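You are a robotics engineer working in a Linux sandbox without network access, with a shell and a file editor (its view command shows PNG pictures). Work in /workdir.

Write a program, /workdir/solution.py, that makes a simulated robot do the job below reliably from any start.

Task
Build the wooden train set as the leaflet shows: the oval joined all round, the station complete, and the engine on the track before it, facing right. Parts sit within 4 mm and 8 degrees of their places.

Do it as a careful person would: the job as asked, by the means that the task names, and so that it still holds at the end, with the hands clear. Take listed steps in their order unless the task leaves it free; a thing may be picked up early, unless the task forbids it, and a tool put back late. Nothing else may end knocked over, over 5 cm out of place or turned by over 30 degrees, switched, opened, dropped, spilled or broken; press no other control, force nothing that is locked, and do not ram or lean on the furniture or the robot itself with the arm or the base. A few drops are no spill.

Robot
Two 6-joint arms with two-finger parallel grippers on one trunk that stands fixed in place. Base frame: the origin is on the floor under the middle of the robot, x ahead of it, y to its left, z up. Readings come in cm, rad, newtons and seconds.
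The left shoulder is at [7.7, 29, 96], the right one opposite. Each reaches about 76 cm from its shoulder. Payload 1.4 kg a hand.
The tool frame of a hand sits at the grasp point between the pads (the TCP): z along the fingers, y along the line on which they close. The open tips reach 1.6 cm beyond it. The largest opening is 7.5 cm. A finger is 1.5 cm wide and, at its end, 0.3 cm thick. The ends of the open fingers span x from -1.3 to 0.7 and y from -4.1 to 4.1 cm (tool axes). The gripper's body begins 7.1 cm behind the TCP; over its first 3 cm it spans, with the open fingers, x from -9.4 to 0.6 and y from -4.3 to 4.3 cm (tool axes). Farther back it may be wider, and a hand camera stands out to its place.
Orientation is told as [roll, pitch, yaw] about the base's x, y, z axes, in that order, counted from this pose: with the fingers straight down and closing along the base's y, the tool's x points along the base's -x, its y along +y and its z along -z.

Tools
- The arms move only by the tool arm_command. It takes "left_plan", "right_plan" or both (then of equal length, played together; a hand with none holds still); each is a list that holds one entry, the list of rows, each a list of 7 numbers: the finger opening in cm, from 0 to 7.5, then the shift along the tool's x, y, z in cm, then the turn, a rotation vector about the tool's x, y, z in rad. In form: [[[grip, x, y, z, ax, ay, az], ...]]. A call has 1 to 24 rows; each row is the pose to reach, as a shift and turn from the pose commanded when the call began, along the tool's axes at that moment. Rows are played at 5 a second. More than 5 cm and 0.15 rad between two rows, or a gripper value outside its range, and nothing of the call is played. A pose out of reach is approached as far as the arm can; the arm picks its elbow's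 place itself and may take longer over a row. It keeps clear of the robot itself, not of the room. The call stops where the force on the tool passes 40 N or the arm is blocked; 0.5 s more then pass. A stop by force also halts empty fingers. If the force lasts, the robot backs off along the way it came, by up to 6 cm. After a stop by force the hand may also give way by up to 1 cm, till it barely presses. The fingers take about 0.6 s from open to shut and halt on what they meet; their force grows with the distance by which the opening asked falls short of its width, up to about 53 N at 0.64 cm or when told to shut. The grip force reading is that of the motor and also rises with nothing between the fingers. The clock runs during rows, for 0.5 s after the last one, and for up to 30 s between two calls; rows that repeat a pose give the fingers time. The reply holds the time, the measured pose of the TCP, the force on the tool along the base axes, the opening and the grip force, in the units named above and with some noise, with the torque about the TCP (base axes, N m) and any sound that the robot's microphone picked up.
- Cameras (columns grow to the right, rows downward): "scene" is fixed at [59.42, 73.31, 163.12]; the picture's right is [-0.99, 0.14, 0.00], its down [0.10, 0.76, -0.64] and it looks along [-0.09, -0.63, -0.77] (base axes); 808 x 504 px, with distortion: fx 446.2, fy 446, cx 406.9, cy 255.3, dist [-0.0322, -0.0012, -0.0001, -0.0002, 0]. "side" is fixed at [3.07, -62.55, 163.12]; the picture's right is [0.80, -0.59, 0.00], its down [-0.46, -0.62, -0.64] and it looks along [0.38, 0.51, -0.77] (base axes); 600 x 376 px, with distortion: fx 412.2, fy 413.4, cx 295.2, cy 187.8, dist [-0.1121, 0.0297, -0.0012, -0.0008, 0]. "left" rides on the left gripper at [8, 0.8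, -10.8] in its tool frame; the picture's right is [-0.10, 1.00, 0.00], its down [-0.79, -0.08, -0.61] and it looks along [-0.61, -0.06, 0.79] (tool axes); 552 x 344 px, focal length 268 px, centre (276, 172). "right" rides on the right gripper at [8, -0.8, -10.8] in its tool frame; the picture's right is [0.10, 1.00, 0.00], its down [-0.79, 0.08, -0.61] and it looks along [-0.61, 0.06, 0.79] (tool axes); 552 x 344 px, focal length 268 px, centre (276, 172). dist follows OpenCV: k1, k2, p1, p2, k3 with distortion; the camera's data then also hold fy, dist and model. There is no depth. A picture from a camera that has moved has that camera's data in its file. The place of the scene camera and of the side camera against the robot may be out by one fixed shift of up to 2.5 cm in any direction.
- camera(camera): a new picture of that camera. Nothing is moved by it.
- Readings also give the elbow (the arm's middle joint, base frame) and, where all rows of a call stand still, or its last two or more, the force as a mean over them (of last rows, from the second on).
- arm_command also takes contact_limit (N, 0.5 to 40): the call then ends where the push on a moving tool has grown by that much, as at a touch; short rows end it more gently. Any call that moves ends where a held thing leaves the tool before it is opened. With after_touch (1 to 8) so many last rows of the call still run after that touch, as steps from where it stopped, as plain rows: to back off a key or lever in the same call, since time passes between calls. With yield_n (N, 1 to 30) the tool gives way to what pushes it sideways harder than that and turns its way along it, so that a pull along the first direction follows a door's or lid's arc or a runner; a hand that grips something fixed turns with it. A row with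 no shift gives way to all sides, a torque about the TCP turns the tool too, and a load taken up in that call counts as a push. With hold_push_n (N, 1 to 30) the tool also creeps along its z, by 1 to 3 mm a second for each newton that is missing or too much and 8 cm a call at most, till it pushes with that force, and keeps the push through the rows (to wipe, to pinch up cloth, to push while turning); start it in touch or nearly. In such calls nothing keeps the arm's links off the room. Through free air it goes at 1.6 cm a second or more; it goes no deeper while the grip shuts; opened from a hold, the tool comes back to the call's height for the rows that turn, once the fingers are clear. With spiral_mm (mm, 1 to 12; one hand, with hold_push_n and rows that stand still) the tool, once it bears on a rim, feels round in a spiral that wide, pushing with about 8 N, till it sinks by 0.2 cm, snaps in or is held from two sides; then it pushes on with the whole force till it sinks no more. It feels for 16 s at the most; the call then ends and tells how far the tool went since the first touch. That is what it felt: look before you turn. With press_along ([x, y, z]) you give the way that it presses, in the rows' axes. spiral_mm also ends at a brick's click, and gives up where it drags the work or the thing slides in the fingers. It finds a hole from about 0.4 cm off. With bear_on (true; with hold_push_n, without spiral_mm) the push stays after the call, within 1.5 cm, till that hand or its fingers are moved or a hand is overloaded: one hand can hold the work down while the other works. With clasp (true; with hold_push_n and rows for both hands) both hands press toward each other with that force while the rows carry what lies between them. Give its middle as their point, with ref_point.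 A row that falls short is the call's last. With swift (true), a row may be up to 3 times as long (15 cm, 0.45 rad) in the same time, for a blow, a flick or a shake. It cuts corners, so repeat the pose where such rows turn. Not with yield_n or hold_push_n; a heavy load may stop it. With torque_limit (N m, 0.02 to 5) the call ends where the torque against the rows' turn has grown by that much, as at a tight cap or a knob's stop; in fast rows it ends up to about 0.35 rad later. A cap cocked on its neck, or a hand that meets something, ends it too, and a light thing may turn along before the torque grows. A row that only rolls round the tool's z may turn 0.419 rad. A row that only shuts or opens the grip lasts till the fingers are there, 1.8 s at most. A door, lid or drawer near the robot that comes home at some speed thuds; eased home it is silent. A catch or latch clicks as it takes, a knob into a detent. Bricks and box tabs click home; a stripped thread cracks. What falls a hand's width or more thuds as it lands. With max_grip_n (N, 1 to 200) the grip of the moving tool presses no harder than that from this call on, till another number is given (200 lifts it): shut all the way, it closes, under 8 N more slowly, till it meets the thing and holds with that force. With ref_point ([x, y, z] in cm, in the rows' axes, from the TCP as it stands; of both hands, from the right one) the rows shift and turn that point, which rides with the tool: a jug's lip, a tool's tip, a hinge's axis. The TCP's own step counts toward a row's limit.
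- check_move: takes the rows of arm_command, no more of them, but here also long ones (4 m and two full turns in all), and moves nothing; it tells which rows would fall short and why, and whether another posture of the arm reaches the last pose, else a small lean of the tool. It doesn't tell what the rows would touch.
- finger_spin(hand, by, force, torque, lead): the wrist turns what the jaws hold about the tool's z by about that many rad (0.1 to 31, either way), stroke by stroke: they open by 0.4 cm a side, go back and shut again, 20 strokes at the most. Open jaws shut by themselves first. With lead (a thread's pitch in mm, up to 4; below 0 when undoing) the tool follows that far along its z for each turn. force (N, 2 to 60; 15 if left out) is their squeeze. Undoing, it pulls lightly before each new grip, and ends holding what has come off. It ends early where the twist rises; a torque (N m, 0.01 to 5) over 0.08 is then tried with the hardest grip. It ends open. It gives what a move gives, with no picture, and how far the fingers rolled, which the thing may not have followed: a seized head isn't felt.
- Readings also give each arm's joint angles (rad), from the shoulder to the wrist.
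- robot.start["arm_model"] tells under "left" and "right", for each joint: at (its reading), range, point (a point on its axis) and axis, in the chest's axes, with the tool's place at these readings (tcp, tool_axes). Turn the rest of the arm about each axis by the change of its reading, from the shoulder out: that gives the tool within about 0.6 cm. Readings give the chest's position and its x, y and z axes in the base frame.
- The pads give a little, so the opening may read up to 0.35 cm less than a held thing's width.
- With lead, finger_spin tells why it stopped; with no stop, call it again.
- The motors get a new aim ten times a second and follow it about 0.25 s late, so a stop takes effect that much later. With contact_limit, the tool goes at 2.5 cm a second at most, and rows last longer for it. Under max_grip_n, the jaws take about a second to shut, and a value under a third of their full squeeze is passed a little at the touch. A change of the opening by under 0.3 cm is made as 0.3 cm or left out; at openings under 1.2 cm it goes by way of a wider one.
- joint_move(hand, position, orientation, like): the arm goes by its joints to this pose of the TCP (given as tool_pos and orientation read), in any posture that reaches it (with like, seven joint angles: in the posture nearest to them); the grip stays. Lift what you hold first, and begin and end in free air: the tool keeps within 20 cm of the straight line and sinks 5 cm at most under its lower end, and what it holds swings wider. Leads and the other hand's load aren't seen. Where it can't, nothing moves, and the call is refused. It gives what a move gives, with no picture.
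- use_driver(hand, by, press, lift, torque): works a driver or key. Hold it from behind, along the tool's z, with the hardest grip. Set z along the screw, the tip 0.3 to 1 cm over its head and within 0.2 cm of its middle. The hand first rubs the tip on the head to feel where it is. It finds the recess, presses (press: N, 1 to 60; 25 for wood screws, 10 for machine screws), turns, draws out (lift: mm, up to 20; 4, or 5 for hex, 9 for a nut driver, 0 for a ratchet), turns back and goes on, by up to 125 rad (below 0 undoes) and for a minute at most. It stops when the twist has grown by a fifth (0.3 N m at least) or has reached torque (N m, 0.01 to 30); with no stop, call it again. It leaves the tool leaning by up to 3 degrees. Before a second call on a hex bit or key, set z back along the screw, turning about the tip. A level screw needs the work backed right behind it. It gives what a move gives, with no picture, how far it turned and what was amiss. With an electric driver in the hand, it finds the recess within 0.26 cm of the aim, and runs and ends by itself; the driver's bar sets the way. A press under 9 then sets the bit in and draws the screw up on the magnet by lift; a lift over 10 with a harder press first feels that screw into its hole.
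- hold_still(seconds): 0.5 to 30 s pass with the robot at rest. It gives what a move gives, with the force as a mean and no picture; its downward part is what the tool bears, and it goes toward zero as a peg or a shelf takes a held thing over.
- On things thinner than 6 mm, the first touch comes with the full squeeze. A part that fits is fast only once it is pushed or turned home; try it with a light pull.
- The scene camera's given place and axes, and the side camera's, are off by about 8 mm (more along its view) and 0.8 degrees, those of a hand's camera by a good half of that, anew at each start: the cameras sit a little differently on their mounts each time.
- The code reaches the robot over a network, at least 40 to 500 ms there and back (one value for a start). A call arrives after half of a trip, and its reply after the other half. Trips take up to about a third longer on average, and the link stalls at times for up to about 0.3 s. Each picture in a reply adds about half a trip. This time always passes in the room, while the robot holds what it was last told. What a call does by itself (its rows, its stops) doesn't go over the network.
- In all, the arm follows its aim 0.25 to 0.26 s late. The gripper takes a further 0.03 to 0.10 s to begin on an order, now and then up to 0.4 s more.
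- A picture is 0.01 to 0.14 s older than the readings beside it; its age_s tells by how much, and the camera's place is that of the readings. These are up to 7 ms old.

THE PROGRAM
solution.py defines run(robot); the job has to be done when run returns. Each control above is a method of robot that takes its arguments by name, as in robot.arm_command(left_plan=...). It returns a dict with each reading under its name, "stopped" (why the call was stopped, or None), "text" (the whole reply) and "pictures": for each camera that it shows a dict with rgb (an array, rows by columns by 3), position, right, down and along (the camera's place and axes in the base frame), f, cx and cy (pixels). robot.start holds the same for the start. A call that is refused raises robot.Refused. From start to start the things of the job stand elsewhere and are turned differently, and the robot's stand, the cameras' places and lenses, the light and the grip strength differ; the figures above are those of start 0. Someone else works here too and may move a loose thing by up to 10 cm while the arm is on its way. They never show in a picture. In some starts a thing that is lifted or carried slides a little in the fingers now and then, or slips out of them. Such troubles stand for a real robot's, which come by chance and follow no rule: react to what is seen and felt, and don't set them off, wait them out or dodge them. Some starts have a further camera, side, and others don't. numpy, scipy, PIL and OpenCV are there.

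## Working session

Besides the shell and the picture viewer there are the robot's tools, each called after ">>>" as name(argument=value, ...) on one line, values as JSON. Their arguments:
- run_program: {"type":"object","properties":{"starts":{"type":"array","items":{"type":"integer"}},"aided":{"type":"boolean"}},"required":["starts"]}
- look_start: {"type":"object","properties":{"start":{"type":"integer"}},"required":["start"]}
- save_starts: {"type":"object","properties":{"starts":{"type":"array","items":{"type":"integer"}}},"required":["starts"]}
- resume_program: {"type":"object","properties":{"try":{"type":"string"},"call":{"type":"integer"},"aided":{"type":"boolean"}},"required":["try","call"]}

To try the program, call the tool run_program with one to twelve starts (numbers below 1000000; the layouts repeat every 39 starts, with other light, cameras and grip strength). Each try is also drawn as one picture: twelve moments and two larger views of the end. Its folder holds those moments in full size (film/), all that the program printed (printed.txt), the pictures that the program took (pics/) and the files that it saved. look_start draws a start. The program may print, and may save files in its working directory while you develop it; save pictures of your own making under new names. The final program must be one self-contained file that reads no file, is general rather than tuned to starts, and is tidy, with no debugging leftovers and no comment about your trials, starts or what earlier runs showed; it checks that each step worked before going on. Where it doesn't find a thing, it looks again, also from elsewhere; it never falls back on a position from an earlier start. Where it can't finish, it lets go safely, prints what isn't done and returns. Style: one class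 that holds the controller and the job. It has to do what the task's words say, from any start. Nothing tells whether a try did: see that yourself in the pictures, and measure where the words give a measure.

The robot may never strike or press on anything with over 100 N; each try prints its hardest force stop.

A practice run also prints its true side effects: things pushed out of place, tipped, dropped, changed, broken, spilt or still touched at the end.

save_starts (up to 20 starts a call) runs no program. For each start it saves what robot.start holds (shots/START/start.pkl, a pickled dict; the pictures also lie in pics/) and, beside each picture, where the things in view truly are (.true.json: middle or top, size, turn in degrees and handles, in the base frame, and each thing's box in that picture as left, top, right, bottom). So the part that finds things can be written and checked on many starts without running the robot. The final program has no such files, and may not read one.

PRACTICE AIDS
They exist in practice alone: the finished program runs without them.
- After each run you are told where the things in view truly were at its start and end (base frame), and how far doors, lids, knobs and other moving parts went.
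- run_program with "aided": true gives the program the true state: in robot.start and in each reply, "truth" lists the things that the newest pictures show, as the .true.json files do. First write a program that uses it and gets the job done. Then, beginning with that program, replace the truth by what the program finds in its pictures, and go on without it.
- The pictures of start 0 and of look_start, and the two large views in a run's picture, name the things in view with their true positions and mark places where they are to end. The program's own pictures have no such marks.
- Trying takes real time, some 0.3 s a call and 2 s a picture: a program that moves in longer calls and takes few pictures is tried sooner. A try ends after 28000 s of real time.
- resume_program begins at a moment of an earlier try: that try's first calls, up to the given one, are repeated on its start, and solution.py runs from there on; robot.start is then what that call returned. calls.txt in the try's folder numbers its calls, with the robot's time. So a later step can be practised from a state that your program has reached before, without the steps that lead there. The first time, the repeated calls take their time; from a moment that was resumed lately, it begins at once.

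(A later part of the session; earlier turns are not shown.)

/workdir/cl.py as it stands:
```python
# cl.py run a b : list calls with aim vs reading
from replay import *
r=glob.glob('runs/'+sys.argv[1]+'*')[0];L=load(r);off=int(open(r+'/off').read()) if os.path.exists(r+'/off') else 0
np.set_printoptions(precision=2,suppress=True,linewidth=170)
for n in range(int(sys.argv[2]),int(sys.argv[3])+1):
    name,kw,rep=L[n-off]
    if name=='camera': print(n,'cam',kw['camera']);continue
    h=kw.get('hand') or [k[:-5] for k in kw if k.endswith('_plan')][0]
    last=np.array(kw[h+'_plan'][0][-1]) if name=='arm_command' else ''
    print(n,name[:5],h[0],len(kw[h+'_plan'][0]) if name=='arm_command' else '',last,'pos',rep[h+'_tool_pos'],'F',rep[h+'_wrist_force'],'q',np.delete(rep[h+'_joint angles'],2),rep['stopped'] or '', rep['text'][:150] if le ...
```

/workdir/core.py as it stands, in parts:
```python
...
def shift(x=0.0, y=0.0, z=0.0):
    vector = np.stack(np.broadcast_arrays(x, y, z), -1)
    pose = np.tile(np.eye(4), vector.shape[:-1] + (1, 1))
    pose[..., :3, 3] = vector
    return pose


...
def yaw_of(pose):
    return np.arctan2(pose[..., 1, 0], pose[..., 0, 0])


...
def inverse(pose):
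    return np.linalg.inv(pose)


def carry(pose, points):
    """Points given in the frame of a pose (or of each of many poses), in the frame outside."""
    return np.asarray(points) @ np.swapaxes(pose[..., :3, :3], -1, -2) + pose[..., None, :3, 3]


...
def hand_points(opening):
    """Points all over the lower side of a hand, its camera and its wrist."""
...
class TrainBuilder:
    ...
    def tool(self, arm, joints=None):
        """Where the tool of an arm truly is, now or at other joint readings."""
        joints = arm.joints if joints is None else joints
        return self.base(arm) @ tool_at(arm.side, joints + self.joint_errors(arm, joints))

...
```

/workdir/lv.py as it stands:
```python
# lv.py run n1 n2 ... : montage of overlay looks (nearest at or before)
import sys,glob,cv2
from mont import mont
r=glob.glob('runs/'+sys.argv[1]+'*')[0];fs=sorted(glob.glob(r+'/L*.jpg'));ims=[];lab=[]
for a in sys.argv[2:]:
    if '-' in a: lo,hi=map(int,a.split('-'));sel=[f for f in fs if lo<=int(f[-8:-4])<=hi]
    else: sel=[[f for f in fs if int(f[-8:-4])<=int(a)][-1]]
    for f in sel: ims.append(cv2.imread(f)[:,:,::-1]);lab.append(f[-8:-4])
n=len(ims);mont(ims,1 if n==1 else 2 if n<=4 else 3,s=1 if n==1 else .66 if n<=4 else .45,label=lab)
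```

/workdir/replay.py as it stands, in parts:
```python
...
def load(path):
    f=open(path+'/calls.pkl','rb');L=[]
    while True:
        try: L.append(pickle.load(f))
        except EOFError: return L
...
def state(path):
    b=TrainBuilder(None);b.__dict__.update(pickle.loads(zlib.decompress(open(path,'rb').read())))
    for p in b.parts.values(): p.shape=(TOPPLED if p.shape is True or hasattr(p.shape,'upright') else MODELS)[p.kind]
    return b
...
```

View /workdir/v/b.png

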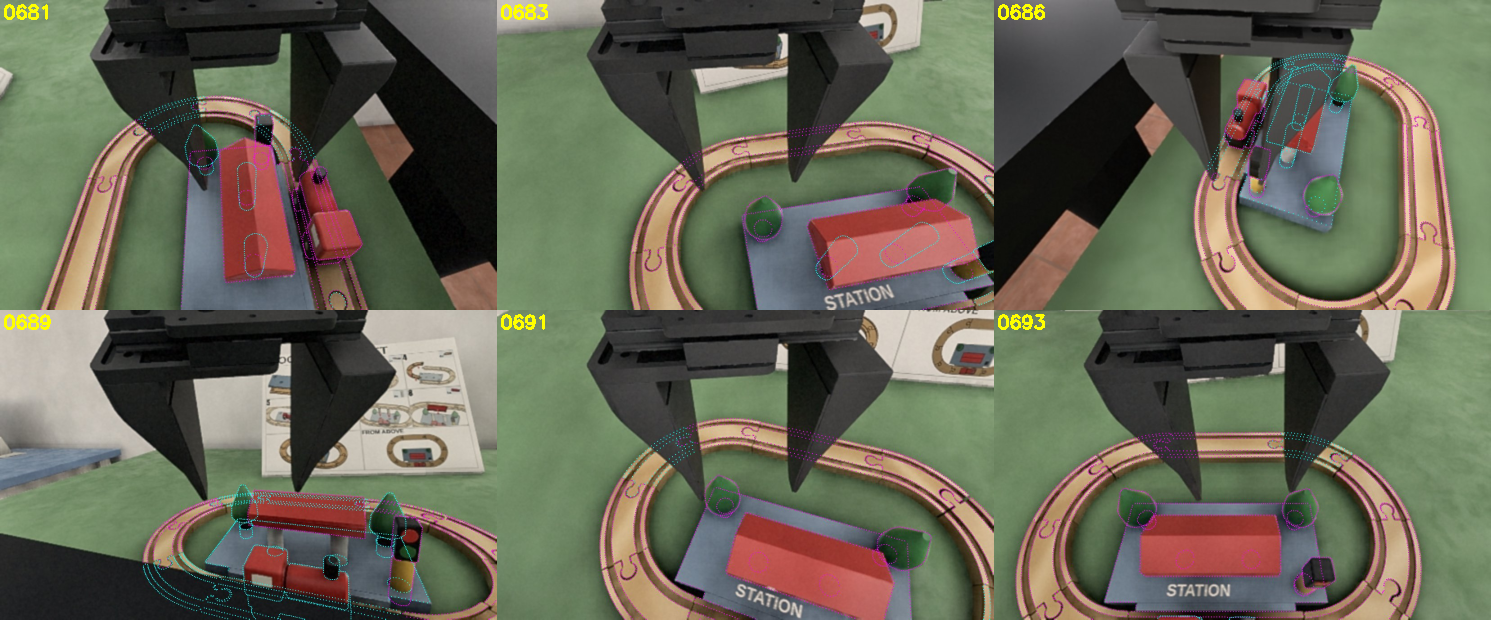

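View /workdir/v/a.png

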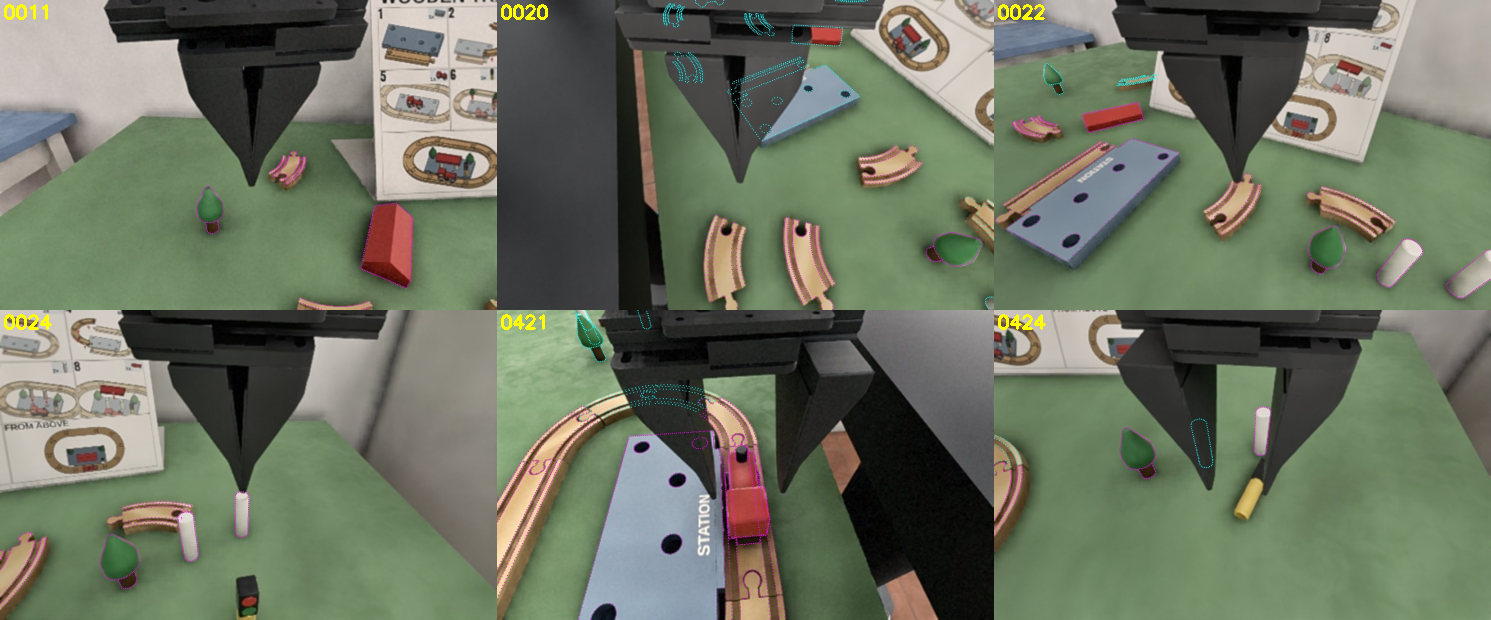

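```bash
cd /workdir && cat > t40.py <<'E'
from replay import *
import sys
r=glob.glob('runs/'+sys.argv[1]+'*')[0];kind=sys.argv[2]
np.set_printoptions(precision=1,suppress=True,linewidth=170)
last=None
for f in sorted(glob.glob(r+'/K*.pkl')):
    d=pickle.load(open(f,'rb'))
    s=[(p.slot,tuple(p.pose[:3,3].round(0)),p.seen,p.missed==d['looks']) for p in d['parts'].values() if p.kind==kind]
    if s!=last: print(f[-8:-4],d['looks'],[(a,list(map(int,b)),c,m) for a,b,c,m in s])
    last=s
E
python3 t40.py 036_start30 signal | head -50; grep -v 'search \[' runs/036_start30/log.txt | grep -v '^  \[' | sed -n '1,/step 10/p' | cut -c1-100
```

```text
0005 0 []
0043 17 [(16, [41, -35, 0], 17, False)]
0046 18 []
0186 69 [(16, [40, -35, 0], 69, False)]
0195 71 [(16, [40, -35, 0], 71, False)]
0203 74 [(16, [40, -35, 0], 71, True)]
0208 75 [(16, [40, -35, 0], 71, False)]
0386 137 [(16, [40, -35, 0], 71, True)]
0388 138 [(16, [40, -35, 0], 71, False)]
0427 151 []
0513 187 [(16, [42, -35, 0], 187, False)]
0515 188 [(16, [42, -35, 0], 188, False)]
0517 189 [(16, [42, -35, 0], 189, False)]
0523 190 [(16, [42, -35, 3], 190, False)]
0525 191 [(16, [43, -37, 2], 191, False)]
0529 192 [(16, [43, -37, 0], 192, False)]
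0532 193 [(16, [43, -37, 0], 193, False)]
0534 194 [(16, [43, -37, 0], 194, False)]
0539 195 [(16, [43, -37, 3], 195, False)]
0541 196 [(16, [41, -40, 1], 196, False)]
0545 197 [(16, [41, -40, 0], 197, False)]
0547 198 [(16, [41, -40, 0], 198, False)]
0549 199 [(16, [41, -40, 0], 199, False)]
0551 200 [(16, [41, -40, 0], 200, False)]
0556 201 [(16, [41, -40, 3], 201, False)]
0558 202 [(16, [30, -2, 4], 202, False)]
0560 203 [(16, [30, -2, 2], 203, False)]
0562 204 [(16, [30, -2, 1], 204, False)]
0564 205 [(16, [30, -2, 0], 205, False)]
0567 206 [(16, [30, -2, 0], 206, False)]
0570 207 [(16, [30, -2, 0], 207, False)]
0598 217 [(16, [30, -2, 0], 207, True)]
0610 220 [(16, [30, -2, 0], 220, False)]
0612 221 [(16, [30, -2, 0], 221, False)]
0614 222 [(16, [30, -2, 0], 222, False)]
0617 223 [(16, [30, -2, 0], 223, False)]
0619 224 [(16, [30, -2, 0], 224, False)]
0632 228 [(16, [30, -2, 0], 228, False)]
0634 229 [(16, [30, -2, 0], 229, False)]
0636 230 [(16, [30, -2, 0], 230, False)]
0639 231 [(16, [30, -2, 0], 231, False)]
0641 232 [(16, [30, -2, 0], 232, False)]
0653 236 [(16, [30, -2, 0], 236, False)]
0655 237 [(16, [30, -2, 0], 237, False)]
0657 238 [(16, [30, -2, 0], 238, False)]
0660 239 [(16, [30, -2, 0], 239, False)]
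0663 240 [(16, [30, -2, 0], 240, False)]
0676 245 [(16, [30, -2, 0], 245, False)]
0678 246 [(16, [30, -2, 0], 246, False)]
0681 247 [(16, [30, -2, 0], 247, False)]
[41 t=76] doubt 0 [ 40.51 -34.68   3.5 ]
[43 t=79] aside curve [24.99 16.29] 2.3
[61 t=106] step 0 station [38.84  9.54] 0.49 True 0.0
[79 t=132] step 1 curve [41.39 26.36] 1.17 True 0.0
Setback: the curve is not where it was expected
[86 t=142] doubt 1 [36.55 28.5   0.6 ]
[88 t=147] doubt 1 [34.47 29.45  0.6 ]
[90 t=151] step 1 curve [34.22 29.91] 1.2 True 0.0
[110 t=179] step 2 curve [ 31.61 -19.46] 0.96 True 0.0
[137 t=214] step 3 curve [ 47.34 -12.39] 0.41 True 0.0
[158 t=238] step 4 curve [ 54.92 -24.64] 0.55 True 0.0
[182 t=266] step 5 straight [ 25.73 -35.35] 2.73 False 0.0
[199 t=289] step 5 straight [ 32.93 -38.08] 1.53 True 0.0
[224 t=321] aside roof [51.83 18.94] 1.69
[241 t=346] step 6 curve [43.73 41.83] 0.35 True 0.0
[265 t=378] step 7 curve [24.58 35.98] 1.33 True 0.0
[294 t=413] step 8 curve [65.2  29.78] 3.53 False 0.0
[311 t=441] step 8 curve [36.42 51.15] 0.48 True 0.0
[336 t=475] step 9 curve [ 22.91 -16.62] 4.57 False 0.0
[353 t=496] step 9 curve [ 35.86 -22.1 ] 2.68 True 0.0
[383 t=541] END sta 0.0/0.0/0, cur 0.2/0.0/0, cur 0.9/-0.0/0, cur 1.2/-0.0/0, cur 0.8/0.1/0, str 0.8
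[383 t=541] step 10 engine [34.21 40.38] 1.3 False 0.0
```

```bash
cd /workdir && python3 lv.py 036_start30 41 43 184 186 193 195 199 201 203 && python3 cl.py 036_start30 182 208 | cut -c1-150
```

```text
182 cam right
183 arm_c r 14 [ 5.4  34.56  5.65 -5.99  0.01  0.03  1.22] pos [27.75, -35.09, 84.13] F [-3.9, 1.6, -0.1] q [-0.19  0.13  2.26  0.74  1.58 -0.2 ]  
184 cam right
185 arm_c r 3 [ 5.4   0.28  0.03  6.59 -0.    0.01  0.  ] pos [27.66, -35.27, 77.56] F [-0.9, 0.7, 2.2] q [-0.19  0.32  2.37  0.44  1.58 -0.2 ]  
186 cam right
187 arm_c r 1 [ 5.4  -0.29 -0.01  0.43  0.   -0.01 -0.  ] pos [27.56, -35.21, 77.03] F [-1.7, 0.6, 0.8] q [-0.19  0.35  2.37  0.43  1.58 -0.2 ]  
188 arm_c r 1 [ 5.4  -0.23 -0.03 -0.27  0.   -0.01 -0.  ] pos [27.77, -35.18, 77.09] F [-1.1, 0.1, -2.3] q [-0.19  0.34  2.37  0.42  1.58 -0.2 ]  
189 arm_c r 1 [ 5.4   0.54  0.04  1.63 -0.    0.02  0.  ] pos [27.7, -35.22, 75.69] F [-3.1, 1.4, 1.8] q [-0.19  0.39  2.38  0.36  1.58 -0.2 ]  
190 arm_c r 1 [ 5.4  -0.39 -0.02 -0.3   0.   -0.01 -0.  ] pos [27.87, -35.16, 75.79] F [-3.9, 0.0, -0.3] q [-0.19  0.39  2.38  0.37  1.58 -0.19]  
191 arm_c r 2 [ 0.  0.  0.  0.  0. -0. -0.] pos [27.96, -35.16, 75.8] F [-0.3, -0.7, -0.6] q [-0.19  0.39  2.38  0.36  1.58 -0.19]  
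192 arm_c r 2 [ 0.   -0.2  -0.04 -3.06 -0.   -0.01 -0.  ] pos [27.91, -35.21, 78.64] F [-4.5, 1.5, -1.1] q [-0.19  0.29  2.35  0.49  1.58 -0.19]  
193 cam right
194 arm_c r 14 [ 0.   -5.8  -0.83  1.55 -0.01  0.01 -1.  ] pos [34.08, -35.87, 77.72] F [-1.0, -0.4, 2.2] q [-0.07  0.43  2.2   0.51  1.57 -1.07]  
195 cam right
196 arm_c r 2 [ 0.   -0.04  0.04  2.16  0.   -0.   -0.01] pos [34.33, -35.96, 75.86] F [-0.5, 0.4, 4.1] q [-0.07  0.48  2.22  0.42  1.57 -1.08]  
197 arm_c r 2 [ 5.01  0.    0.    0.    0.   -0.   -0.  ] pos [34.2, -35.94, 75.66] F [-1.6, 0.8, 1.6] q [-0.07  0.48  2.22  0.42  1.57 -1.08]  
198 arm_c r 3 [ 5.01 -0.18 -0.4  -3.27  0.02 -0.01  0.  ] pos [34.12, -35.94, 78.34] F [-0.7, 0.3, -0.6] q [-0.07  0.4   2.2   0.52  1.57 -1.08]  
199 cam right
200 arm_c r 7 [ 5.4   2.72  0.06 -5.16 -0.02 -0.33  0.01] pos [32.98, -38.17, 83.98] F [-1.3, -0.6, 2.3] q [-0.34  0.14  2.24  0.67  1.24 -1.33]  
201 cam right
202 arm_c r 3 [ 5.4   2.1   0.19  6.16 -0.   -0.01 -0.  ] pos [32.86, -38.2, 77.41] F [0.6, 1.0, 2.4] q [-0.35  0.33  2.34  0.39  1.24 -1.34]  
203 cam right
204 arm_c r 1 [ 5.4   0.25 -0.06  0.42  0.    0.    0.01] pos [32.82, -38.23, 76.87] F [0.0, 0.9, 1.4] q [-0.35  0.35  2.34  0.37  1.24 -1.33]  
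205 arm_c r 1 [ 5.4   0.35  0.03  1.12 -0.   -0.   -0.  ] pos [32.79, -38.21, 75.75] F [0.0, -0.3, 1.9] q [-0.35  0.38  2.36  0.32  1.23 -1.34]  
206 arm_c r 2 [ 0. -0. -0.  0. -0. -0. -0.] pos [32.93, -38.24, 75.73] F [-0.2, 0.7, 1.0] q [-0.35  0.38  2.36  0.31  1.23 -1.34]  
207 arm_c r 3 [ 0.   -1.26 -0.56 -3.18  0.01 -0.   -0.01] pos [32.99, -38.25, 78.62] F [-0.4, 1.1, -1.1] q [-0.35  0.29  2.33  0.44  1.24 -1.34]  
208 cam right
```

View /workdir/v/a.png

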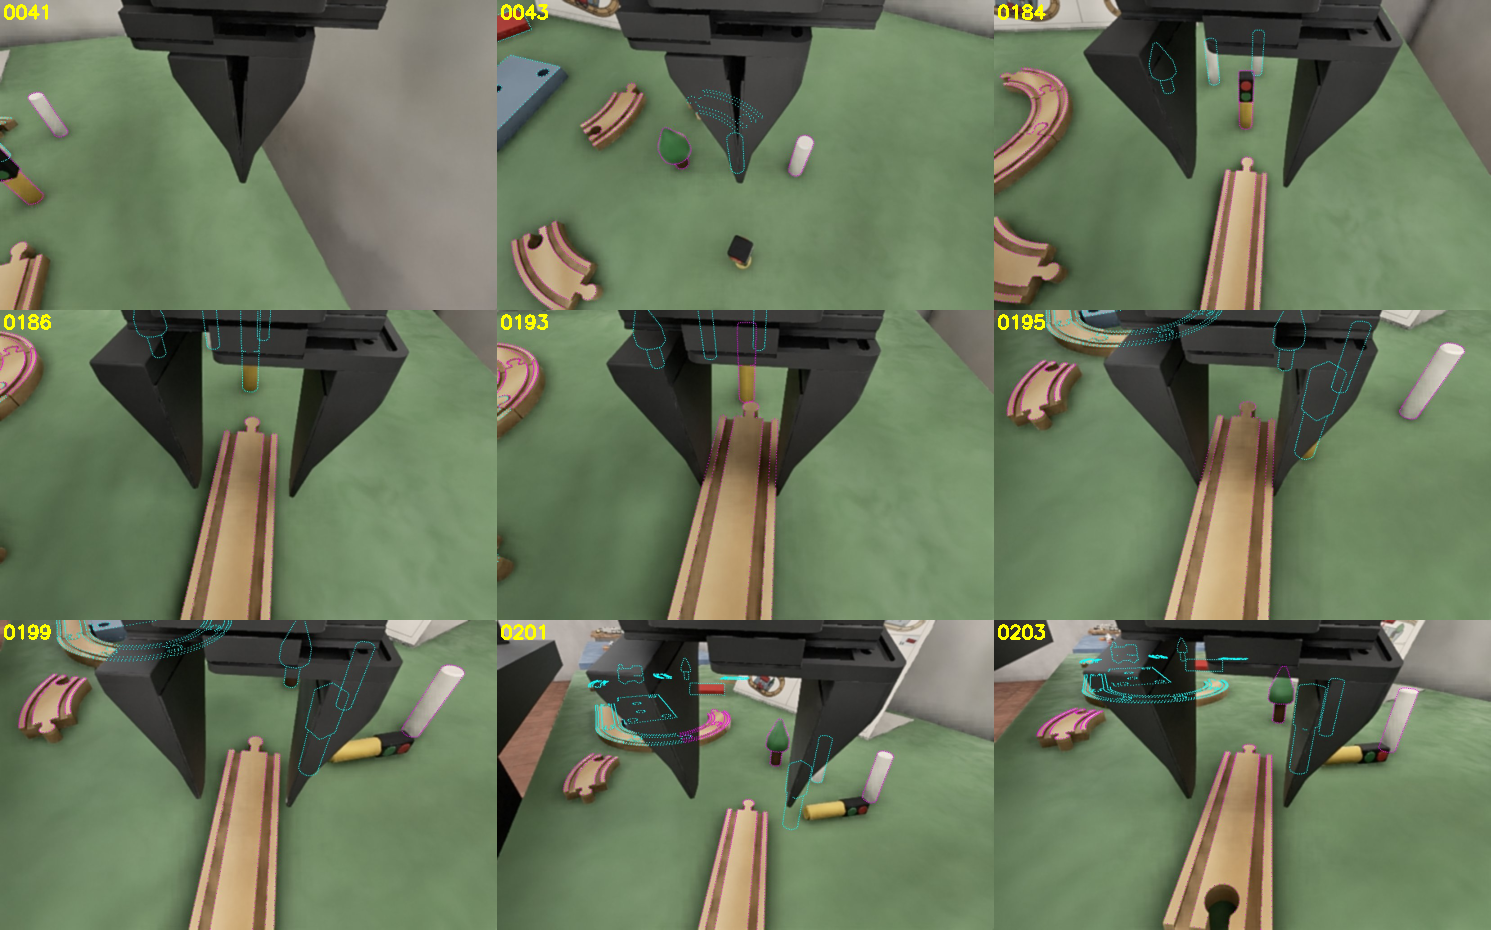

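```bash
cd /workdir && grep -v 'search \[' runs/036_start26/log.txt | grep -v '^  \[.*\(peck\|settle\|hover\|grip\)' | sed -n '/step 10/,$p' | cut -c1-150 | head -20; echo; grep -v 'search \[' runs/036_start25/log.txt | grep -i 'signal\|lamps' | cut -c1-120; python3 t40.py 036_start25 signal | head -40; python3 lv.py 036_start26 368 376 378 380 ; ls runs/036_start26/S* | tail -12
```

```text
[341 t=496] step 10 engine [44.3 44.9] 0.99 False 0.0
  [352] lifted engine l d=[0.7 0.1 2.2] rot=[ 0.5 -0.2  1. ] q=0.95 w=2.71
  [355] down engine l d=[-1.8 -0.2 -0.7] rot=[ 0.1  0.3 -0.1] q=0.95 w=2.71
[358 t=521] step 10 engine [44.14 44.77] 0.53 True 0.0
  [368] lifted engine l d=[-0.2  0.4  0.1] rot=[ 0.1  0.  -0.1] q=0.99 w=2.71
Setback: the left arm was stopped: stopped in row 6 (left hand): the held thing left the tool; the commanded pose is now the measured one
[371 t=542] lost engine [47.81 27.94  0.  ]
Setback: the engine is not to be found
Setback: the engine is not to be found
Setback: the engine is not to be found
Setback: the engine is not to be found
Setback: the engine is not to be found
Setback: the engine is not to be found
Setback: the engine is not to be found
Not in place: engine, signal, tree, tree, post, post, roof
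[820 t=1538] END sta 0.0/0.0/0, cur 1.1/0.1/0, cur 1.0/0.4/0, cur 0.9/0.1/0, cur 0.5/0.1/1, str 0.4/0.1/0, cur 0.7/0.1/0, cur 0.2/0.1/0, cur 2.0/0.1/1

[378 t=521] END sta 0.0/0.0/0, cur 0.3/-0.1/1, cur 0.4/-0.1/0, cur 0.6/-0.1/0, cur 0.8/-0.0/0, str 0.5/0.1/0, cur 1.0/0.
[400 t=555] aside signal [ 46.51 -43.19] 2.36
  [407] grip signal r d=[ 1.1 -1.1  0.5] rot=[-0.1 -0.3 -0. ] q=0.86 w=2.88
  [410] lifted signal r d=[ 1.5 -0.1  0.1] rot=[-0.  -0.3 -0.1] q=1.00 w=1.4
  [414] down signal r d=[-0.6 -0.7 -1.1] rot=[ 0.  -0.2 -0.2] q=0.98 w=1.4
[419 t=587] lamps 0.78
[419 t=587] step 11 signal [ 42.96 -43.09] 0.56 True 0.0
  [428] grip signal r d=[ 0.2 -1.1  0.2] rot=[-0.2 -0.  -0.2] q=0.96 w=2.91
  [431] lifted signal r d=[-0.4 -0.6 -0.1] rot=[-0.4  0.2 -0.2] q=0.96 w=1.4
  [435] hover signal r d=[-0.9 -0.4 18.7] rot=[0.1 0.5 0.3] q=0.99 w=1.4
  [437] peck signal r d=[-0.2 -0.4  5.9] rot=[-0.   0.3 -0. ] q=0.96 w=1.4
  [439] peck signal r d=[-0.6 -0.7 -0.4] rot=[-0.   0.3 -0. ] q=0.96 w=1.4
  [442] after signal r d=[-0.1 -0.1 -0. ] rot=[ 0.3 -0.2  0.2] q=0.96 w=2.49
0005 0 []
0020 7 [(11, [48, -41, 0], 7, False)]
0022 8 [(11, [47, -41, 0], 7, False)]
0026 10 [(11, [47, -41, 0], 10, False)]
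0028 11 [(11, [47, -41, 0], 11, False)]
0074 27 [(11, [47, -41, 0], 27, False)]
0082 29 [(11, [47, -41, 0], 29, False)]
0115 41 [(11, [47, -41, 0], 41, False)]
0121 42 [(11, [47, -41, 0], 42, False)]
0123 43 [(11, [47, -41, 0], 43, False)]
0125 44 [(11, [47, -41, 0], 44, False)]
0221 77 [(11, [47, -41, 0], 44, True)]
0227 78 [(11, [47, -43, 0], 78, False)]
0229 79 [(11, [47, -43, 0], 79, False)]
0236 81 [(11, [46, -43, 0], 81, False)]
0340 122 [(11, [47, -43, 0], 81, False)]
0405 146 [(11, [47, -43, 0], 146, False)]
0410 147 [(11, [47, -43, 3], 147, False)]
0413 148 [(11, [43, -43, 2], 148, False)]
0417 149 [(11, [43, -43, 0], 149, False)]
0419 150 [(11, [43, -43, 0], 150, False)]
0421 151 [(11, [43, -43, 0], 151, False)]
0423 152 [(11, [43, -43, 0], 152, False)]
0431 153 [(11, [43, -43, 3], 153, False)]
0433 154 [(11, [29, -2, 4], 154, False)]
0435 155 [(11, [29, -2, 2], 155, False)]
0437 156 [(11, [29, -2, 1], 156, False)]
0439 157 [(11, [29, -2, 0], 157, False)]
0442 158 [(11, [29, -2, 1], 158, False)]
0445 159 [(11, [29, -2, 1], 159, False)]
0493 176 [(11, [29, -2, 1], 176, False)]
0495 177 [(11, [29, -2, 0], 177, False)]
0497 178 [(11, [29, -2, 0], 178, False)]
0500 179 [(11, [29, -2, 0], 179, False)]
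0502 180 [(11, [29, -2, 0], 180, False)]
0514 184 [(11, [29, -2, 0], 184, False)]
0516 185 [(11, [29, -2, 0], 185, False)]
0518 186 [(11, [29, -2, 0], 186, False)]
0521 187 [(11, [29, -2, 0], 187, False)]
0524 188 [(11, [29, -2, 0], 188, False)]
runs/036_start26/S0311.pkl
runs/036_start26/S0335.pkl
runs/036_start26/S0341.pkl
runs/036_start26/S0358.pkl
runs/036_start26/S0374.pkl
runs/036_start26/S0437.pkl
runs/036_start26/S0500.pkl
runs/036_start26/S0566.pkl
runs/036_start26/S0625.pkl
runs/036_start26/S0686.pkl
runs/036_start26/S0747.pkl
runs/036_start26/S0820.pkl
```

View /workdir/v/a.png

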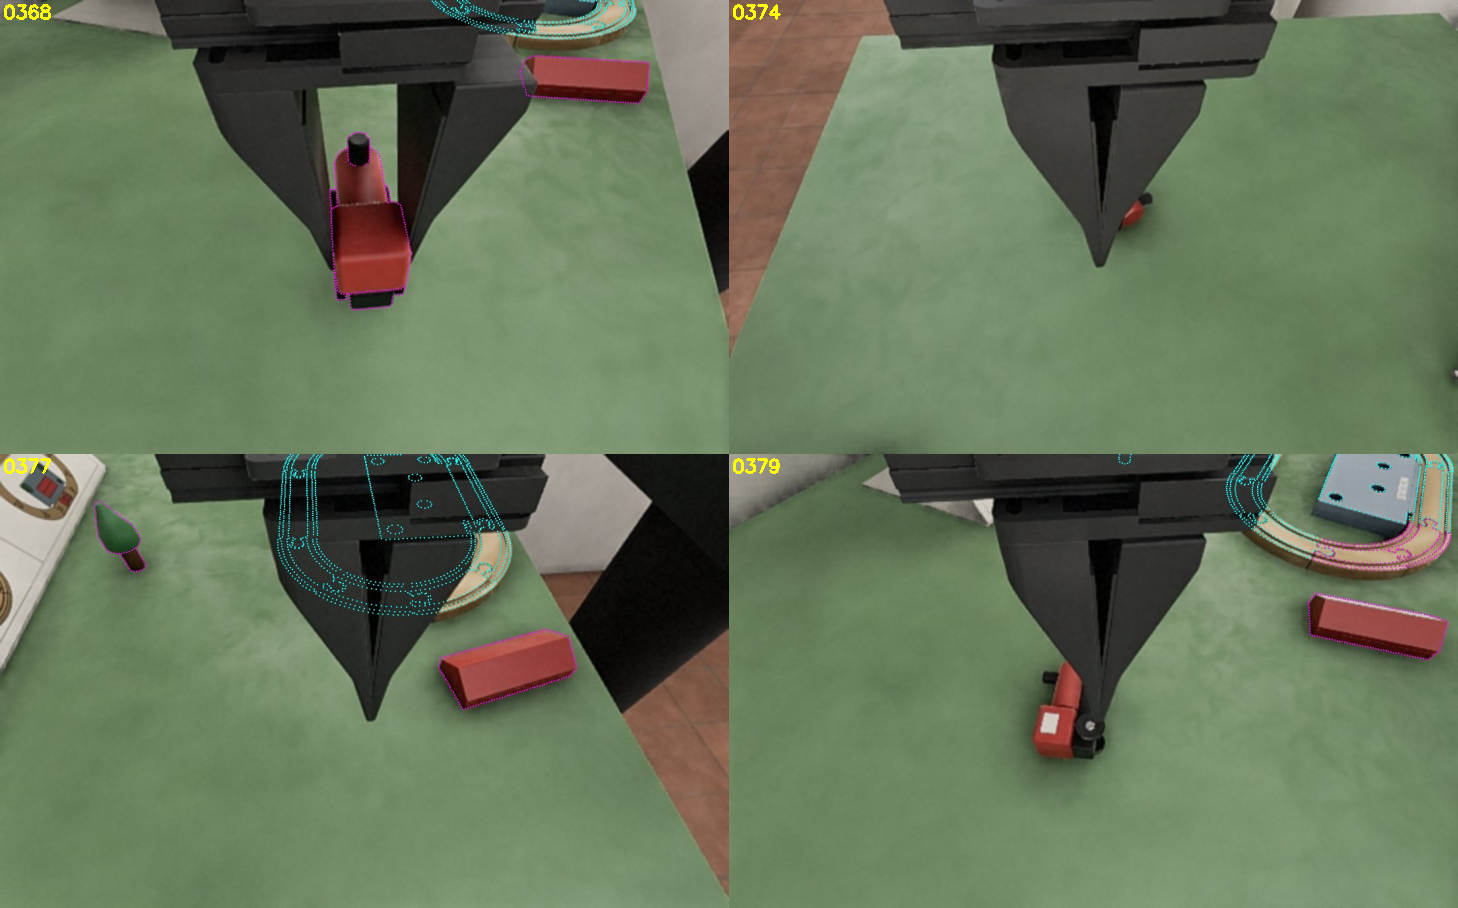

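```bash
cd /workdir && cat > t40.py <<'E'
from replay import *
import sys
r=glob.glob('runs/'+sys.argv[1]+'*')[0];kind=sys.argv[2]
last=None
for f in sorted(glob.glob(r+'/K*.pkl')):
    d=pickle.load(open(f,'rb'))
    s=[(p.slot,list(map(int,p.pose[:3,3].round(0))),int(round(np.degrees(yaw_of(p.pose))/5)*5),round(float(p.lamps),1)) for p in d['parts'].values() if p.kind==kind]
    if s!=last: print(f[-8:-4],d['looks'],s)
    last=s
E
python3 t40.py 036_start25 signal | head -24; python3 - <<'E'
import json,glob
import numpy as np
ys=[]
for f in sorted(glob.glob('/workdir/shots/*/pics/*scene*.true.json')):
    d=json.load(open(f));T=d if isinstance(d,list) else d.get('things',d)
    for t in T:
        if 'signal' in str(t.get('name','')): ys.append((f.split('/')[3],{k:v for k,v in t.items() if 'turn' in k}))
print(len(ys),ys[:3]);print([ (a,list(b.values())) for a,b in ys if a=='25'])
E
python3 lv.py 036_start25 121 403 405 417 419 421
```

```text
0005 0 []
0020 7 [(11, [48, -41, 0], -95, 0.9)]
0022 8 [(11, [47, -41, 0], -95, 0.9)]
0026 10 [(11, [47, -41, 0], -95, 2.0)]
0028 11 [(11, [47, -41, 0], -95, 2.9)]
0074 27 [(11, [47, -41, 0], -95, 4.4)]
0082 29 [(11, [47, -41, 0], -95, 4.8)]
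0115 41 [(11, [47, -41, 0], -95, 5.5)]
0227 78 [(11, [47, -43, 0], 175, 0.0)]
0236 81 [(11, [46, -43, 0], 175, 0.0)]
0340 122 [(11, [47, -43, 0], 175, 0.0)]
0410 147 [(11, [47, -43, 3], 175, 0.0)]
0413 148 [(11, [43, -43, 2], -100, 0.0)]
0417 149 [(11, [43, -43, 0], -100, 0.0)]
0421 151 [(11, [43, -43, 0], -10, 0.8)]
0423 152 [(11, [43, -43, 0], -10, 1.9)]
0431 153 [(11, [43, -43, 3], -10, 3.2)]
0433 154 [(11, [29, -2, 4], -90, 3.2)]
0435 155 [(11, [29, -2, 2], -90, 3.2)]
0437 156 [(11, [29, -2, 1], -90, 3.2)]
0439 157 [(11, [29, -2, 0], -90, 3.2)]
0442 158 [(11, [29, -2, 1], -90, 3.2)]
0445 159 [(11, [29, -2, 1], -90, 4.4)]
0495 177 [(11, [29, -2, 0], -90, 4.4)]
40 [('0', {}), ('1', {}), ('10', {})]
[('25', [])]
```

View /workdir/v/a.png

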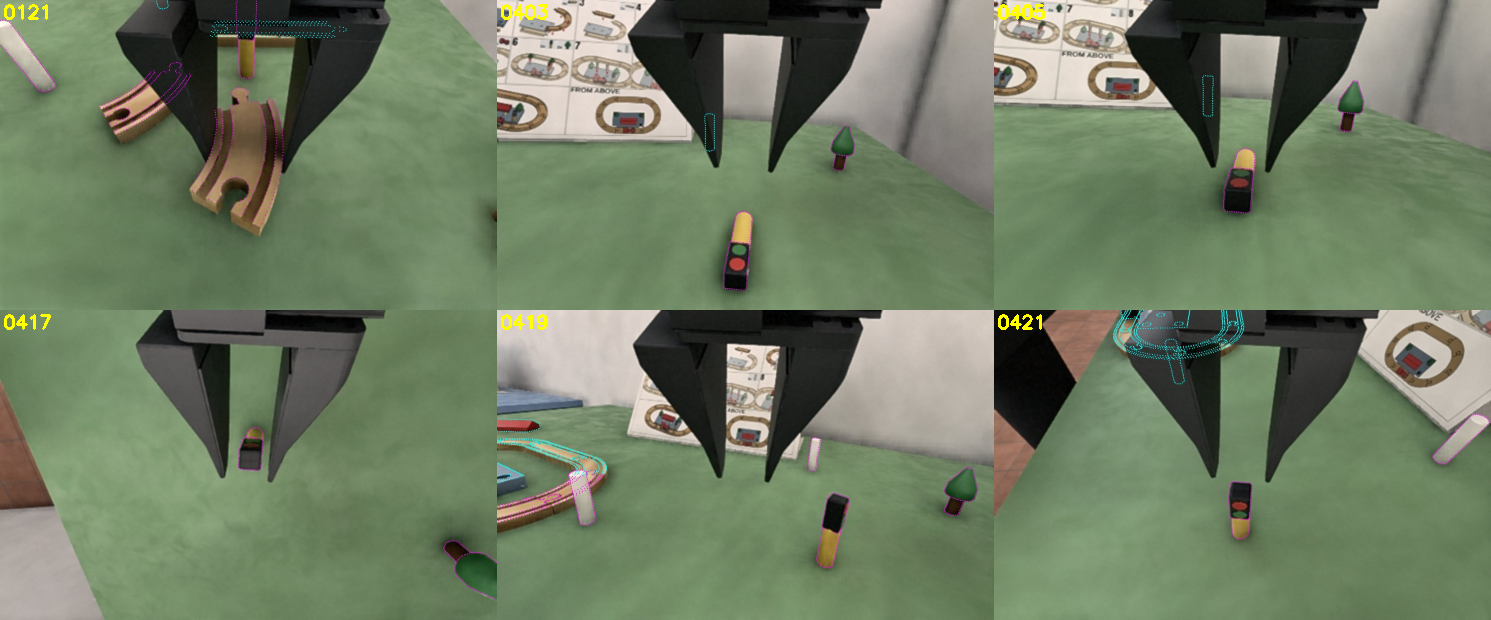

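```bash
cd /workdir && grep -v 'search \[' runs/036_start25/log.txt | grep -v '^  \[.*\(peck\|settle\|hover\)' | sed -n '/^\[11[0-9] /,/^\[25[0-9] /p' | cut -c1-120 | head -40; python3 lv.py 036_start25 115 121 123 125 127 129 219 225 227; python3 cl.py 036_start25 113 130 | cut -c1-160
```

```text
[110 t=165] step 2 curve [ 45.44 -27.95] 0.53 True 0.0
  [118] grip curve r d=[-0.3 -0.6  0.2] rot=[-0. -0. -0.] q=0.99 w=5.35
  [121] lifted curve r d=[-0.1 -1.6  1.4] rot=[ 0.1 -0.5 -1.3] q=0.90 w=3.98
  [134] after curve r d=[ 0.1 -0.   0.2] rot=[0.1 0.2 0. ] q=0.97 w=5.07
[134 t=196] step 3 curve [ 27.53 -22.58] 0.53 True 0.0
  [141] grip curve r d=[ 0.6 -0.  -0.2] rot=[ 0.2 -0.3 -0.2] q=1.00 w=5.38
  [144] lifted curve r d=[-0.1 -0.4 -0.6] rot=[ 0.2 -0.2 -2.1] q=0.92 w=3.95
  [158] after curve r d=[-0.3 -0.3 -0. ] rot=[ 0.  0. -0.] q=0.99 w=5.04
[158 t=225] step 4 curve [ 54.99 -35.16] 0.76 True 0.0
  [167] grip curve r d=[ 1.5 -0.2 -0.1] rot=[ 0.2  0.1 -0.1] q=0.97 w=5.35
  [170] lifted curve r d=[0.2 0.6 0.6] rot=[ 0.2 -0.2 -1.9] q=0.80 w=3.95
  [182] after curve r d=[-0.3 -1.   0.3] rot=[-0.2  0.4 -0.3] q=0.99 w=5.04
[182 t=257] aside curve [45.42 17.41] 1.31
  [191] grip curve l d=[-0.4 -0.3  0.1] rot=[ 0.  -0.1 -0.1] q=0.99 w=5.38
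  [194] lifted curve l d=[0.3 0.4 0.5] rot=[-0.1 -0.1  0.8] q=0.90 w=3.95
  [197] down curve l d=[-0.8  0.   0.1] rot=[-0.1  0.   0.1] q=0.93 w=3.95
[200 t=285] aside curve [53.74  7.64] 2.02
  [207] grip curve l d=[ 0.5 -0.2 -0.7] rot=[0.2 0.1 0.1] q=0.98 w=5.46
  [210] lifted curve l d=[0.4 0.2 0.3] rot=[ 0.3  0.  -1.8] q=0.91 w=3.95
  [213] down curve l d=[-0.9  1.  -0.9] rot=[0.4 0.2 0.1] q=0.98 w=3.95
[216 t=307] step 5 straight [ 44.97 -49.18] 1.92 False 0.0
  [224] grip straight r d=[ 0.8 -0.8  0.3] rot=[0.  0.1 0. ] q=1.00 w=5.35
  [227] lifted straight r d=[0.8 0.2 0.1] rot=[ 0.   0.3 -0. ] q=0.92 w=3.89
  [230] down straight r d=[-2.7  0.8 -0.3] rot=[0.1 0.2 0.1] q=1.00 w=3.89
[233 t=331] step 5 straight [ 41.7  -53.18] 1.38 True 0.0
  [242] grip straight r d=[ 0.8 -0.8  0.2] rot=[-0.2 -0.2  0. ] q=0.98 w=5.38
  [245] lifted straight r d=[-0.1 -0.4  0.4] rot=[-0.1  0.   0. ] q=0.98 w=3.89
  [263] after straight r d=[0.6 0.3 0.1] rot=[ 0.  -0.  -0.1] q=0.98 w=4.98
[263 t=371] step 6 curve [36.36 48.65] 0.35 True 0.0
  [271] grip curve l d=[ 0.3 -0.4  0.7] rot=[-0.   0.2 -0. ] q=0.99 w=5.46
  [274] lifted curve l d=[1.4 1.  1.4] rot=[ 0.1 -0.5  0.1] q=0.88 w=3.98
  [287] after curve l d=[-0.3  1.2  0.6] rot=[ 0.4 -0.   0.4] q=0.92 w=5.07
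[287 t=403] step 7 curve [38.24 36.64] 0.31 True 0.0
  [294] grip curve l d=[ 0.1  0.5 -0.2] rot=[-0.  -0.   0.3] q=1.00 w=5.38
  [297] lifted curve l d=[ 0.3 -0.1  0.4] rot=[ 0.1 -0.   0.4] q=0.91 w=3.95
  [314] after curve l d=[0.3 0.1 0.7] rot=[0.6 0.3 0. ] q=0.99 w=5.04
[314 t=433] step 8 curve [54.34 21.38] 0.58 True 0.0
  [320] grip curve l d=[ 0.9 -0.4 -1.3] rot=[ 0.2  0.2 -0. ] q=0.99 w=5.35
  [323] lifted curve l d=[ 0.3 -0.5  0.9] rot=[-0.  -0.   0.1] q=0.91 w=3.98
  [336] after curve l d=[ 0.9 -0.3  0.1] rot=[0.  0.  0.1] q=0.93 w=5.07
113 cam right
114 arm_c r 3 [ 5.4   0.04 -0.31  6.54  0.    0.    0.  ] pos [46.51, -27.14, 77.61] F [0.0, 0.4, 0.5] q [-0.04  0.7   1.73  0.67  1.58  1.49]  
115 cam right
116 arm_c r 1 [ 5.4  -0.03 -0.02  0.48 -0.    0.   -0.  ] pos [46.43, -27.13, 77.11] F [0.1, 0.1, 1.0] q [-0.04  0.71  1.73  0.66  1.58  1.49]  
117 arm_c r 1 [ 5.4   0.01 -0.08  1.31  0.    0.   -0.  ] pos [46.38, -27.2, 75.72] F [-0.8, 0.5, 1.0] q [-0.04  0.74  1.74  0.62  1.58  1.49]  
118 arm_c r 1 [ 5.4   0.02  0.37 -0.56 -0.01 -0.   -0.  ] pos [46.42, -27.2, 75.79] F [1.2, 0.8, -1.4] q [-0.04  0.74  1.74  0.62  1.57  1.49]  
119 arm_c r 2 [ 0. -0.  0. -0.  0. -0.  0.] pos [46.45, -27.19, 75.78] F [0.7, 0.3, -1.0] q [-0.04  0.74  1.74  0.62  1.57  1.49]  
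120 arm_c r 2 [ 0.    0.11  0.26 -3.   -0.   -0.   -0.  ] pos [46.52, -27.11, 78.68] F [0.5, 0.1, -2.8] q [-0.04  0.68  1.71  0.71  1.57  1.49]  
121 cam right
122 arm_c r 15 [  0.    18.15 -14.48  -0.74   0.     0.03  -1.16] pos [31.56, -9.55, 79.13] F [-0.6, 0.1, 0.5] q [0.57 0.5  2.   0.61 1.57 0.94]  
123 cam right
124 arm_c r 1 [ 0.    0.06 -0.11  1.64  0.    0.   -0.  ] pos [31.42, -9.62, 77.47] F [0.6, 0.6, 0.1] q [0.57 0.54 2.02 0.55 1.57 0.94]  
125 cam right
126 arm_c r 5 [ 0.   -0.    0.    1.24 -0.   -0.    0.  ] pos [31.5, -9.59, 76.28] F [-3.6, -2.3, 1.6] q [0.57 0.57 2.02 0.51 1.57 0.94]  
127 cam right
128 arm_c r 1 [ 0.    0.12 -0.08  0.46  0.    0.    0.  ] pos [31.41, -9.63, 75.78] F [0.1, -0.4, 1.0] q [0.57 0.58 2.03 0.49 1.57 0.94]  
129 cam right
130 arm_c r 1 [ 0.   -0.18  0.24 -0.26 -0.   -0.    0.  ] pos [31.45, -9.59, 75.98] F [-3.4, -1.2, -0.9] q [0.57 0.58 2.02 0.5  1.57 0.94]  
```

View /workdir/v/a.png

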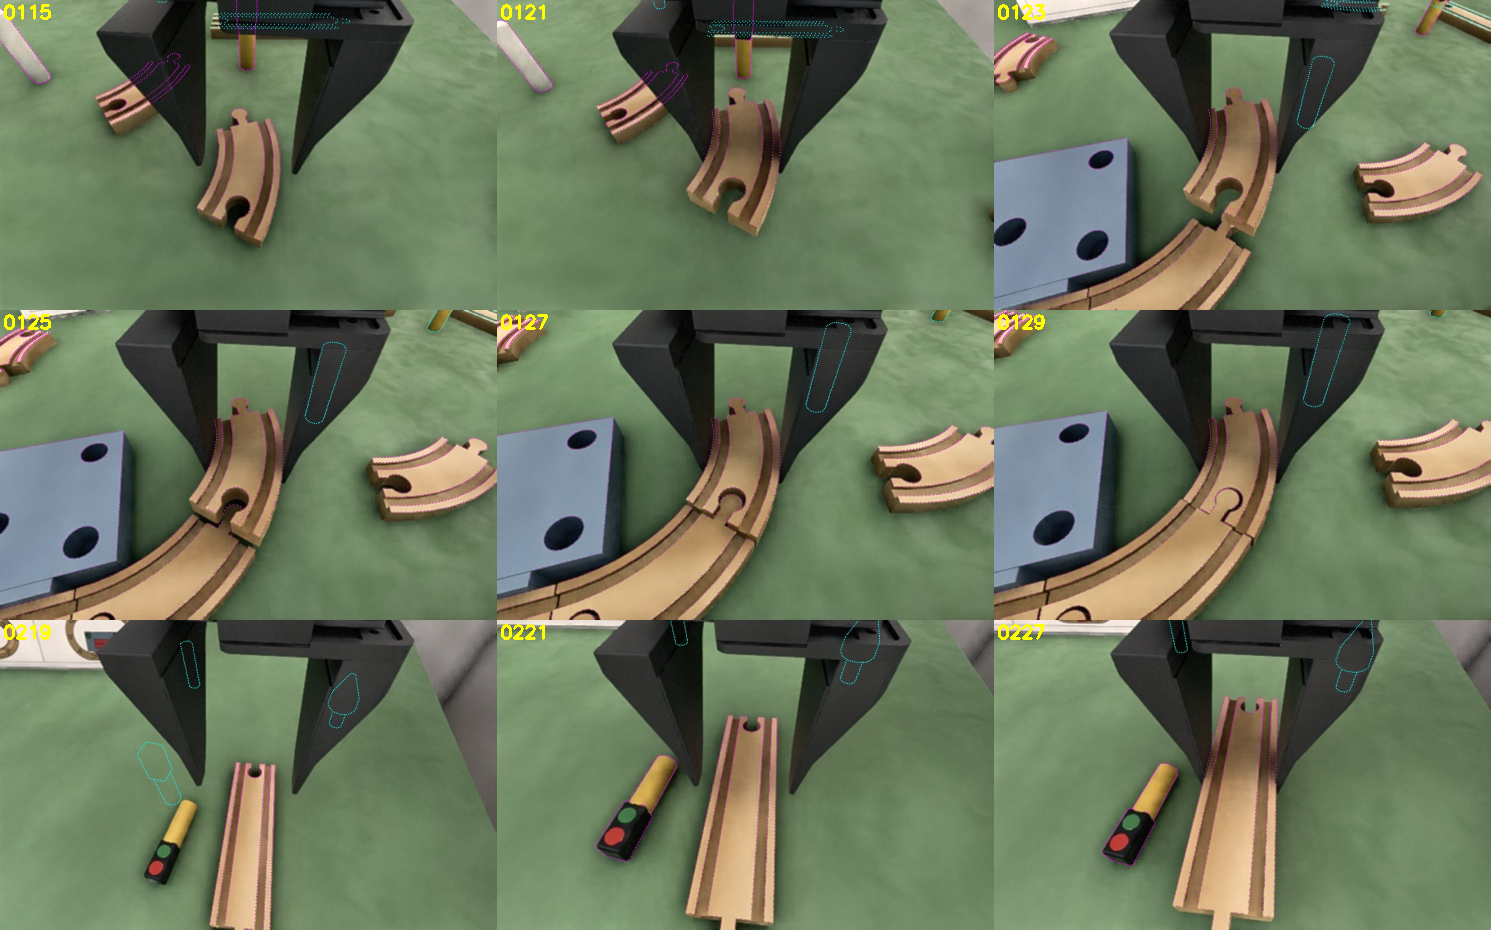

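```bash
cd /workdir && python3 lv.py 036_start25 160 162 164 170 172 174; python3 cl.py 036_start25 158 172 | cut -c1-160; cat > t41.py <<'E'
# clearance of the hand from tall parts along the real commanded rows: t41 RUN kind lo hi
from replay import *
r=glob.glob('runs/'+sys.argv[1]+'*')[0];L=load(r);kind=sys.argv[2];lo,hi=int(sys.argv[3]),int(sys.argv[4])
S=[f for f in sorted(glob.glob(r+'/S*.pkl')) if int(f[-8:-4])<=lo][-1];b=state(S)
np.set_printoptions(precision=1,suppress=True)
for n in range(lo,hi+1):
    name,kw,rep=L[n]
    if name!='arm_command': continue
    h=[k[:-5] for k in kw if k.endswith('_plan')][0];arm=b.arms[h=='right']
    q=np.delete(rep[h+'_joint angles'],2);end=b.tool(arm,q);rows=np.array(kw[h+'_plan'][0])
    T=shift(*rows[:,1:4].T);T[:,:3,:3]=Rotation.from_rotvec(rows[:,4:]).as_matrix();T=end@inverse(T[-1])@T
    for p in b.parts.values():
        if p.kind!=kind: continue
        P=carry(p.pose,p.shape.points);top=P[P[:,2]>P[:,2].max()-.2].mean(0)
        loc=carry(inverse(T),[top])[:,0];d=np.linalg.norm(loc[:,None]-hand_points(rep[h+'_width']),axis=2).min(1)
        if d.min()<4: print(n,'row',d.argmin(),'of',len(d),'dist',d.min().round(2),'top in tool',loc[d.argmin()],'w',rep[h+'_width'])
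E
python3 t41.py 036_start25 signal 110 219; echo; python3 t41.py 036_start30 signal 193 200
```

```text
158 cam right
159 arm_c r 20 [  5.4   -4.29 -30.06  -5.58   0.06  -0.02   2.29] pos [55.91, -35.58, 84.58] F [10.6, -2.1, 0.0] q [-0.2   0.95  0.97  1.18  1.58  1.67]  
160 arm_c r 1 [ 5.4   0.16 -0.12  0.58  0.    0.   -0.01] pos [55.76, -35.3, 83.85] F [4.1, -0.5, 0.1] q [-0.19  0.95  1.    1.15  1.58  1.67]  
161 cam right
162 arm_c r 3 [ 5.4  -0.1  -0.23  6.46 -0.   -0.    0.  ] pos [55.88, -35.58, 77.81] F [-0.4, 0.2, 0.8] q [-0.2   1.02  1.1   0.97  1.58  1.67]  
163 cam right
164 arm_c r 1 [ 5.4  -0.11  0.06  0.32 -0.    0.    0.  ] pos [55.91, -35.48, 77.44] F [5.5, -1.4, -1.2] q [-0.19  1.03  1.12  0.95  1.58  1.67]  
165 arm_c r 1 [ 5.4   0.12  0.03 -0.11 -0.    0.   -0.  ] pos [55.89, -35.43, 77.45] F [7.0, -2.4, -1.3] q [-0.19  1.03  1.12  0.95  1.58  1.67]  
166 arm_c r 1 [ 5.4  -0.06  0.01  0.    0.    0.    0.  ] pos [55.89, -35.52, 77.41] F [-0.1, 0.6, 0.0] q [-0.2   1.03  1.12  0.95  1.58  1.67]  
167 arm_c r 1 [ 5.4   0.08 -0.23  1.61  0.01 -0.   -0.  ] pos [55.64, -35.41, 75.96] F [0.3, 0.2, 0.9] q [-0.19  1.04  1.16  0.9   1.58  1.67]  
168 arm_c r 2 [ 0.  0.  0.  0. -0.  0.  0.] pos [55.6, -35.44, 75.96] F [-3.0, 0.4, 0.4] q [-0.19  1.04  1.15  0.9   1.58  1.67]  
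169 arm_c r 3 [ 0.   -0.02  0.29 -3.77 -0.01 -0.   -0.  ] pos [55.68, -35.42, 78.78] F [-0.5, 0.7, -0.9] q [-0.19  1.    1.1   0.99  1.58  1.67]  
170 cam right
171 arm_c r 20 [  0.    22.53 -15.45  -0.88  -0.05   0.05  -2.51] pos [47.25, -9.44, 79.12] F [-4.5, -3.1, -0.3] q [ 0.48  1.04  1.01  1.04  1.57 -0.17]  
172 arm_c r 6 [ 0.   -1.96  6.07  0.18 -0.01 -0.01 -0.65] pos [45.32, -3.57, 79.15] F [-4.1, -2.3, 1.0] q [ 0.65  1.05  0.98  1.05  1.56 -0.66]  
117 row 0 of 1 dist 3.76 top in tool [-13.4   1.6  -5.4] w 5.35
118 row 0 of 1 dist 3.78 top in tool [-13.4   1.5  -5.2] w 5.35
119 row 0 of 2 dist 3.8 top in tool [-13.5   1.4  -5.3] w 3.98
162 row 2 of 3 dist 2.35 top in tool [-7.3 -5.7 -3.3] w 5.35
164 row 0 of 1 dist 1.95 top in tool [-7.3 -5.7 -3.7] w 5.35
165 row 0 of 1 dist 1.96 top in tool [-7.4 -5.7 -3.7] w 5.35
166 row 0 of 1 dist 1.94 top in tool [-7.3 -5.7 -3.7] w 5.35
167 row 0 of 1 dist 0.59 top in tool [-7.3 -5.5 -5.1] w 5.35
168 row 0 of 2 dist 0.68 top in tool [-7.3 -5.4 -5.2] w 3.95
169 row 0 of 3 dist 0.81 top in tool [-7.3 -5.3 -4.9] w 3.95
```

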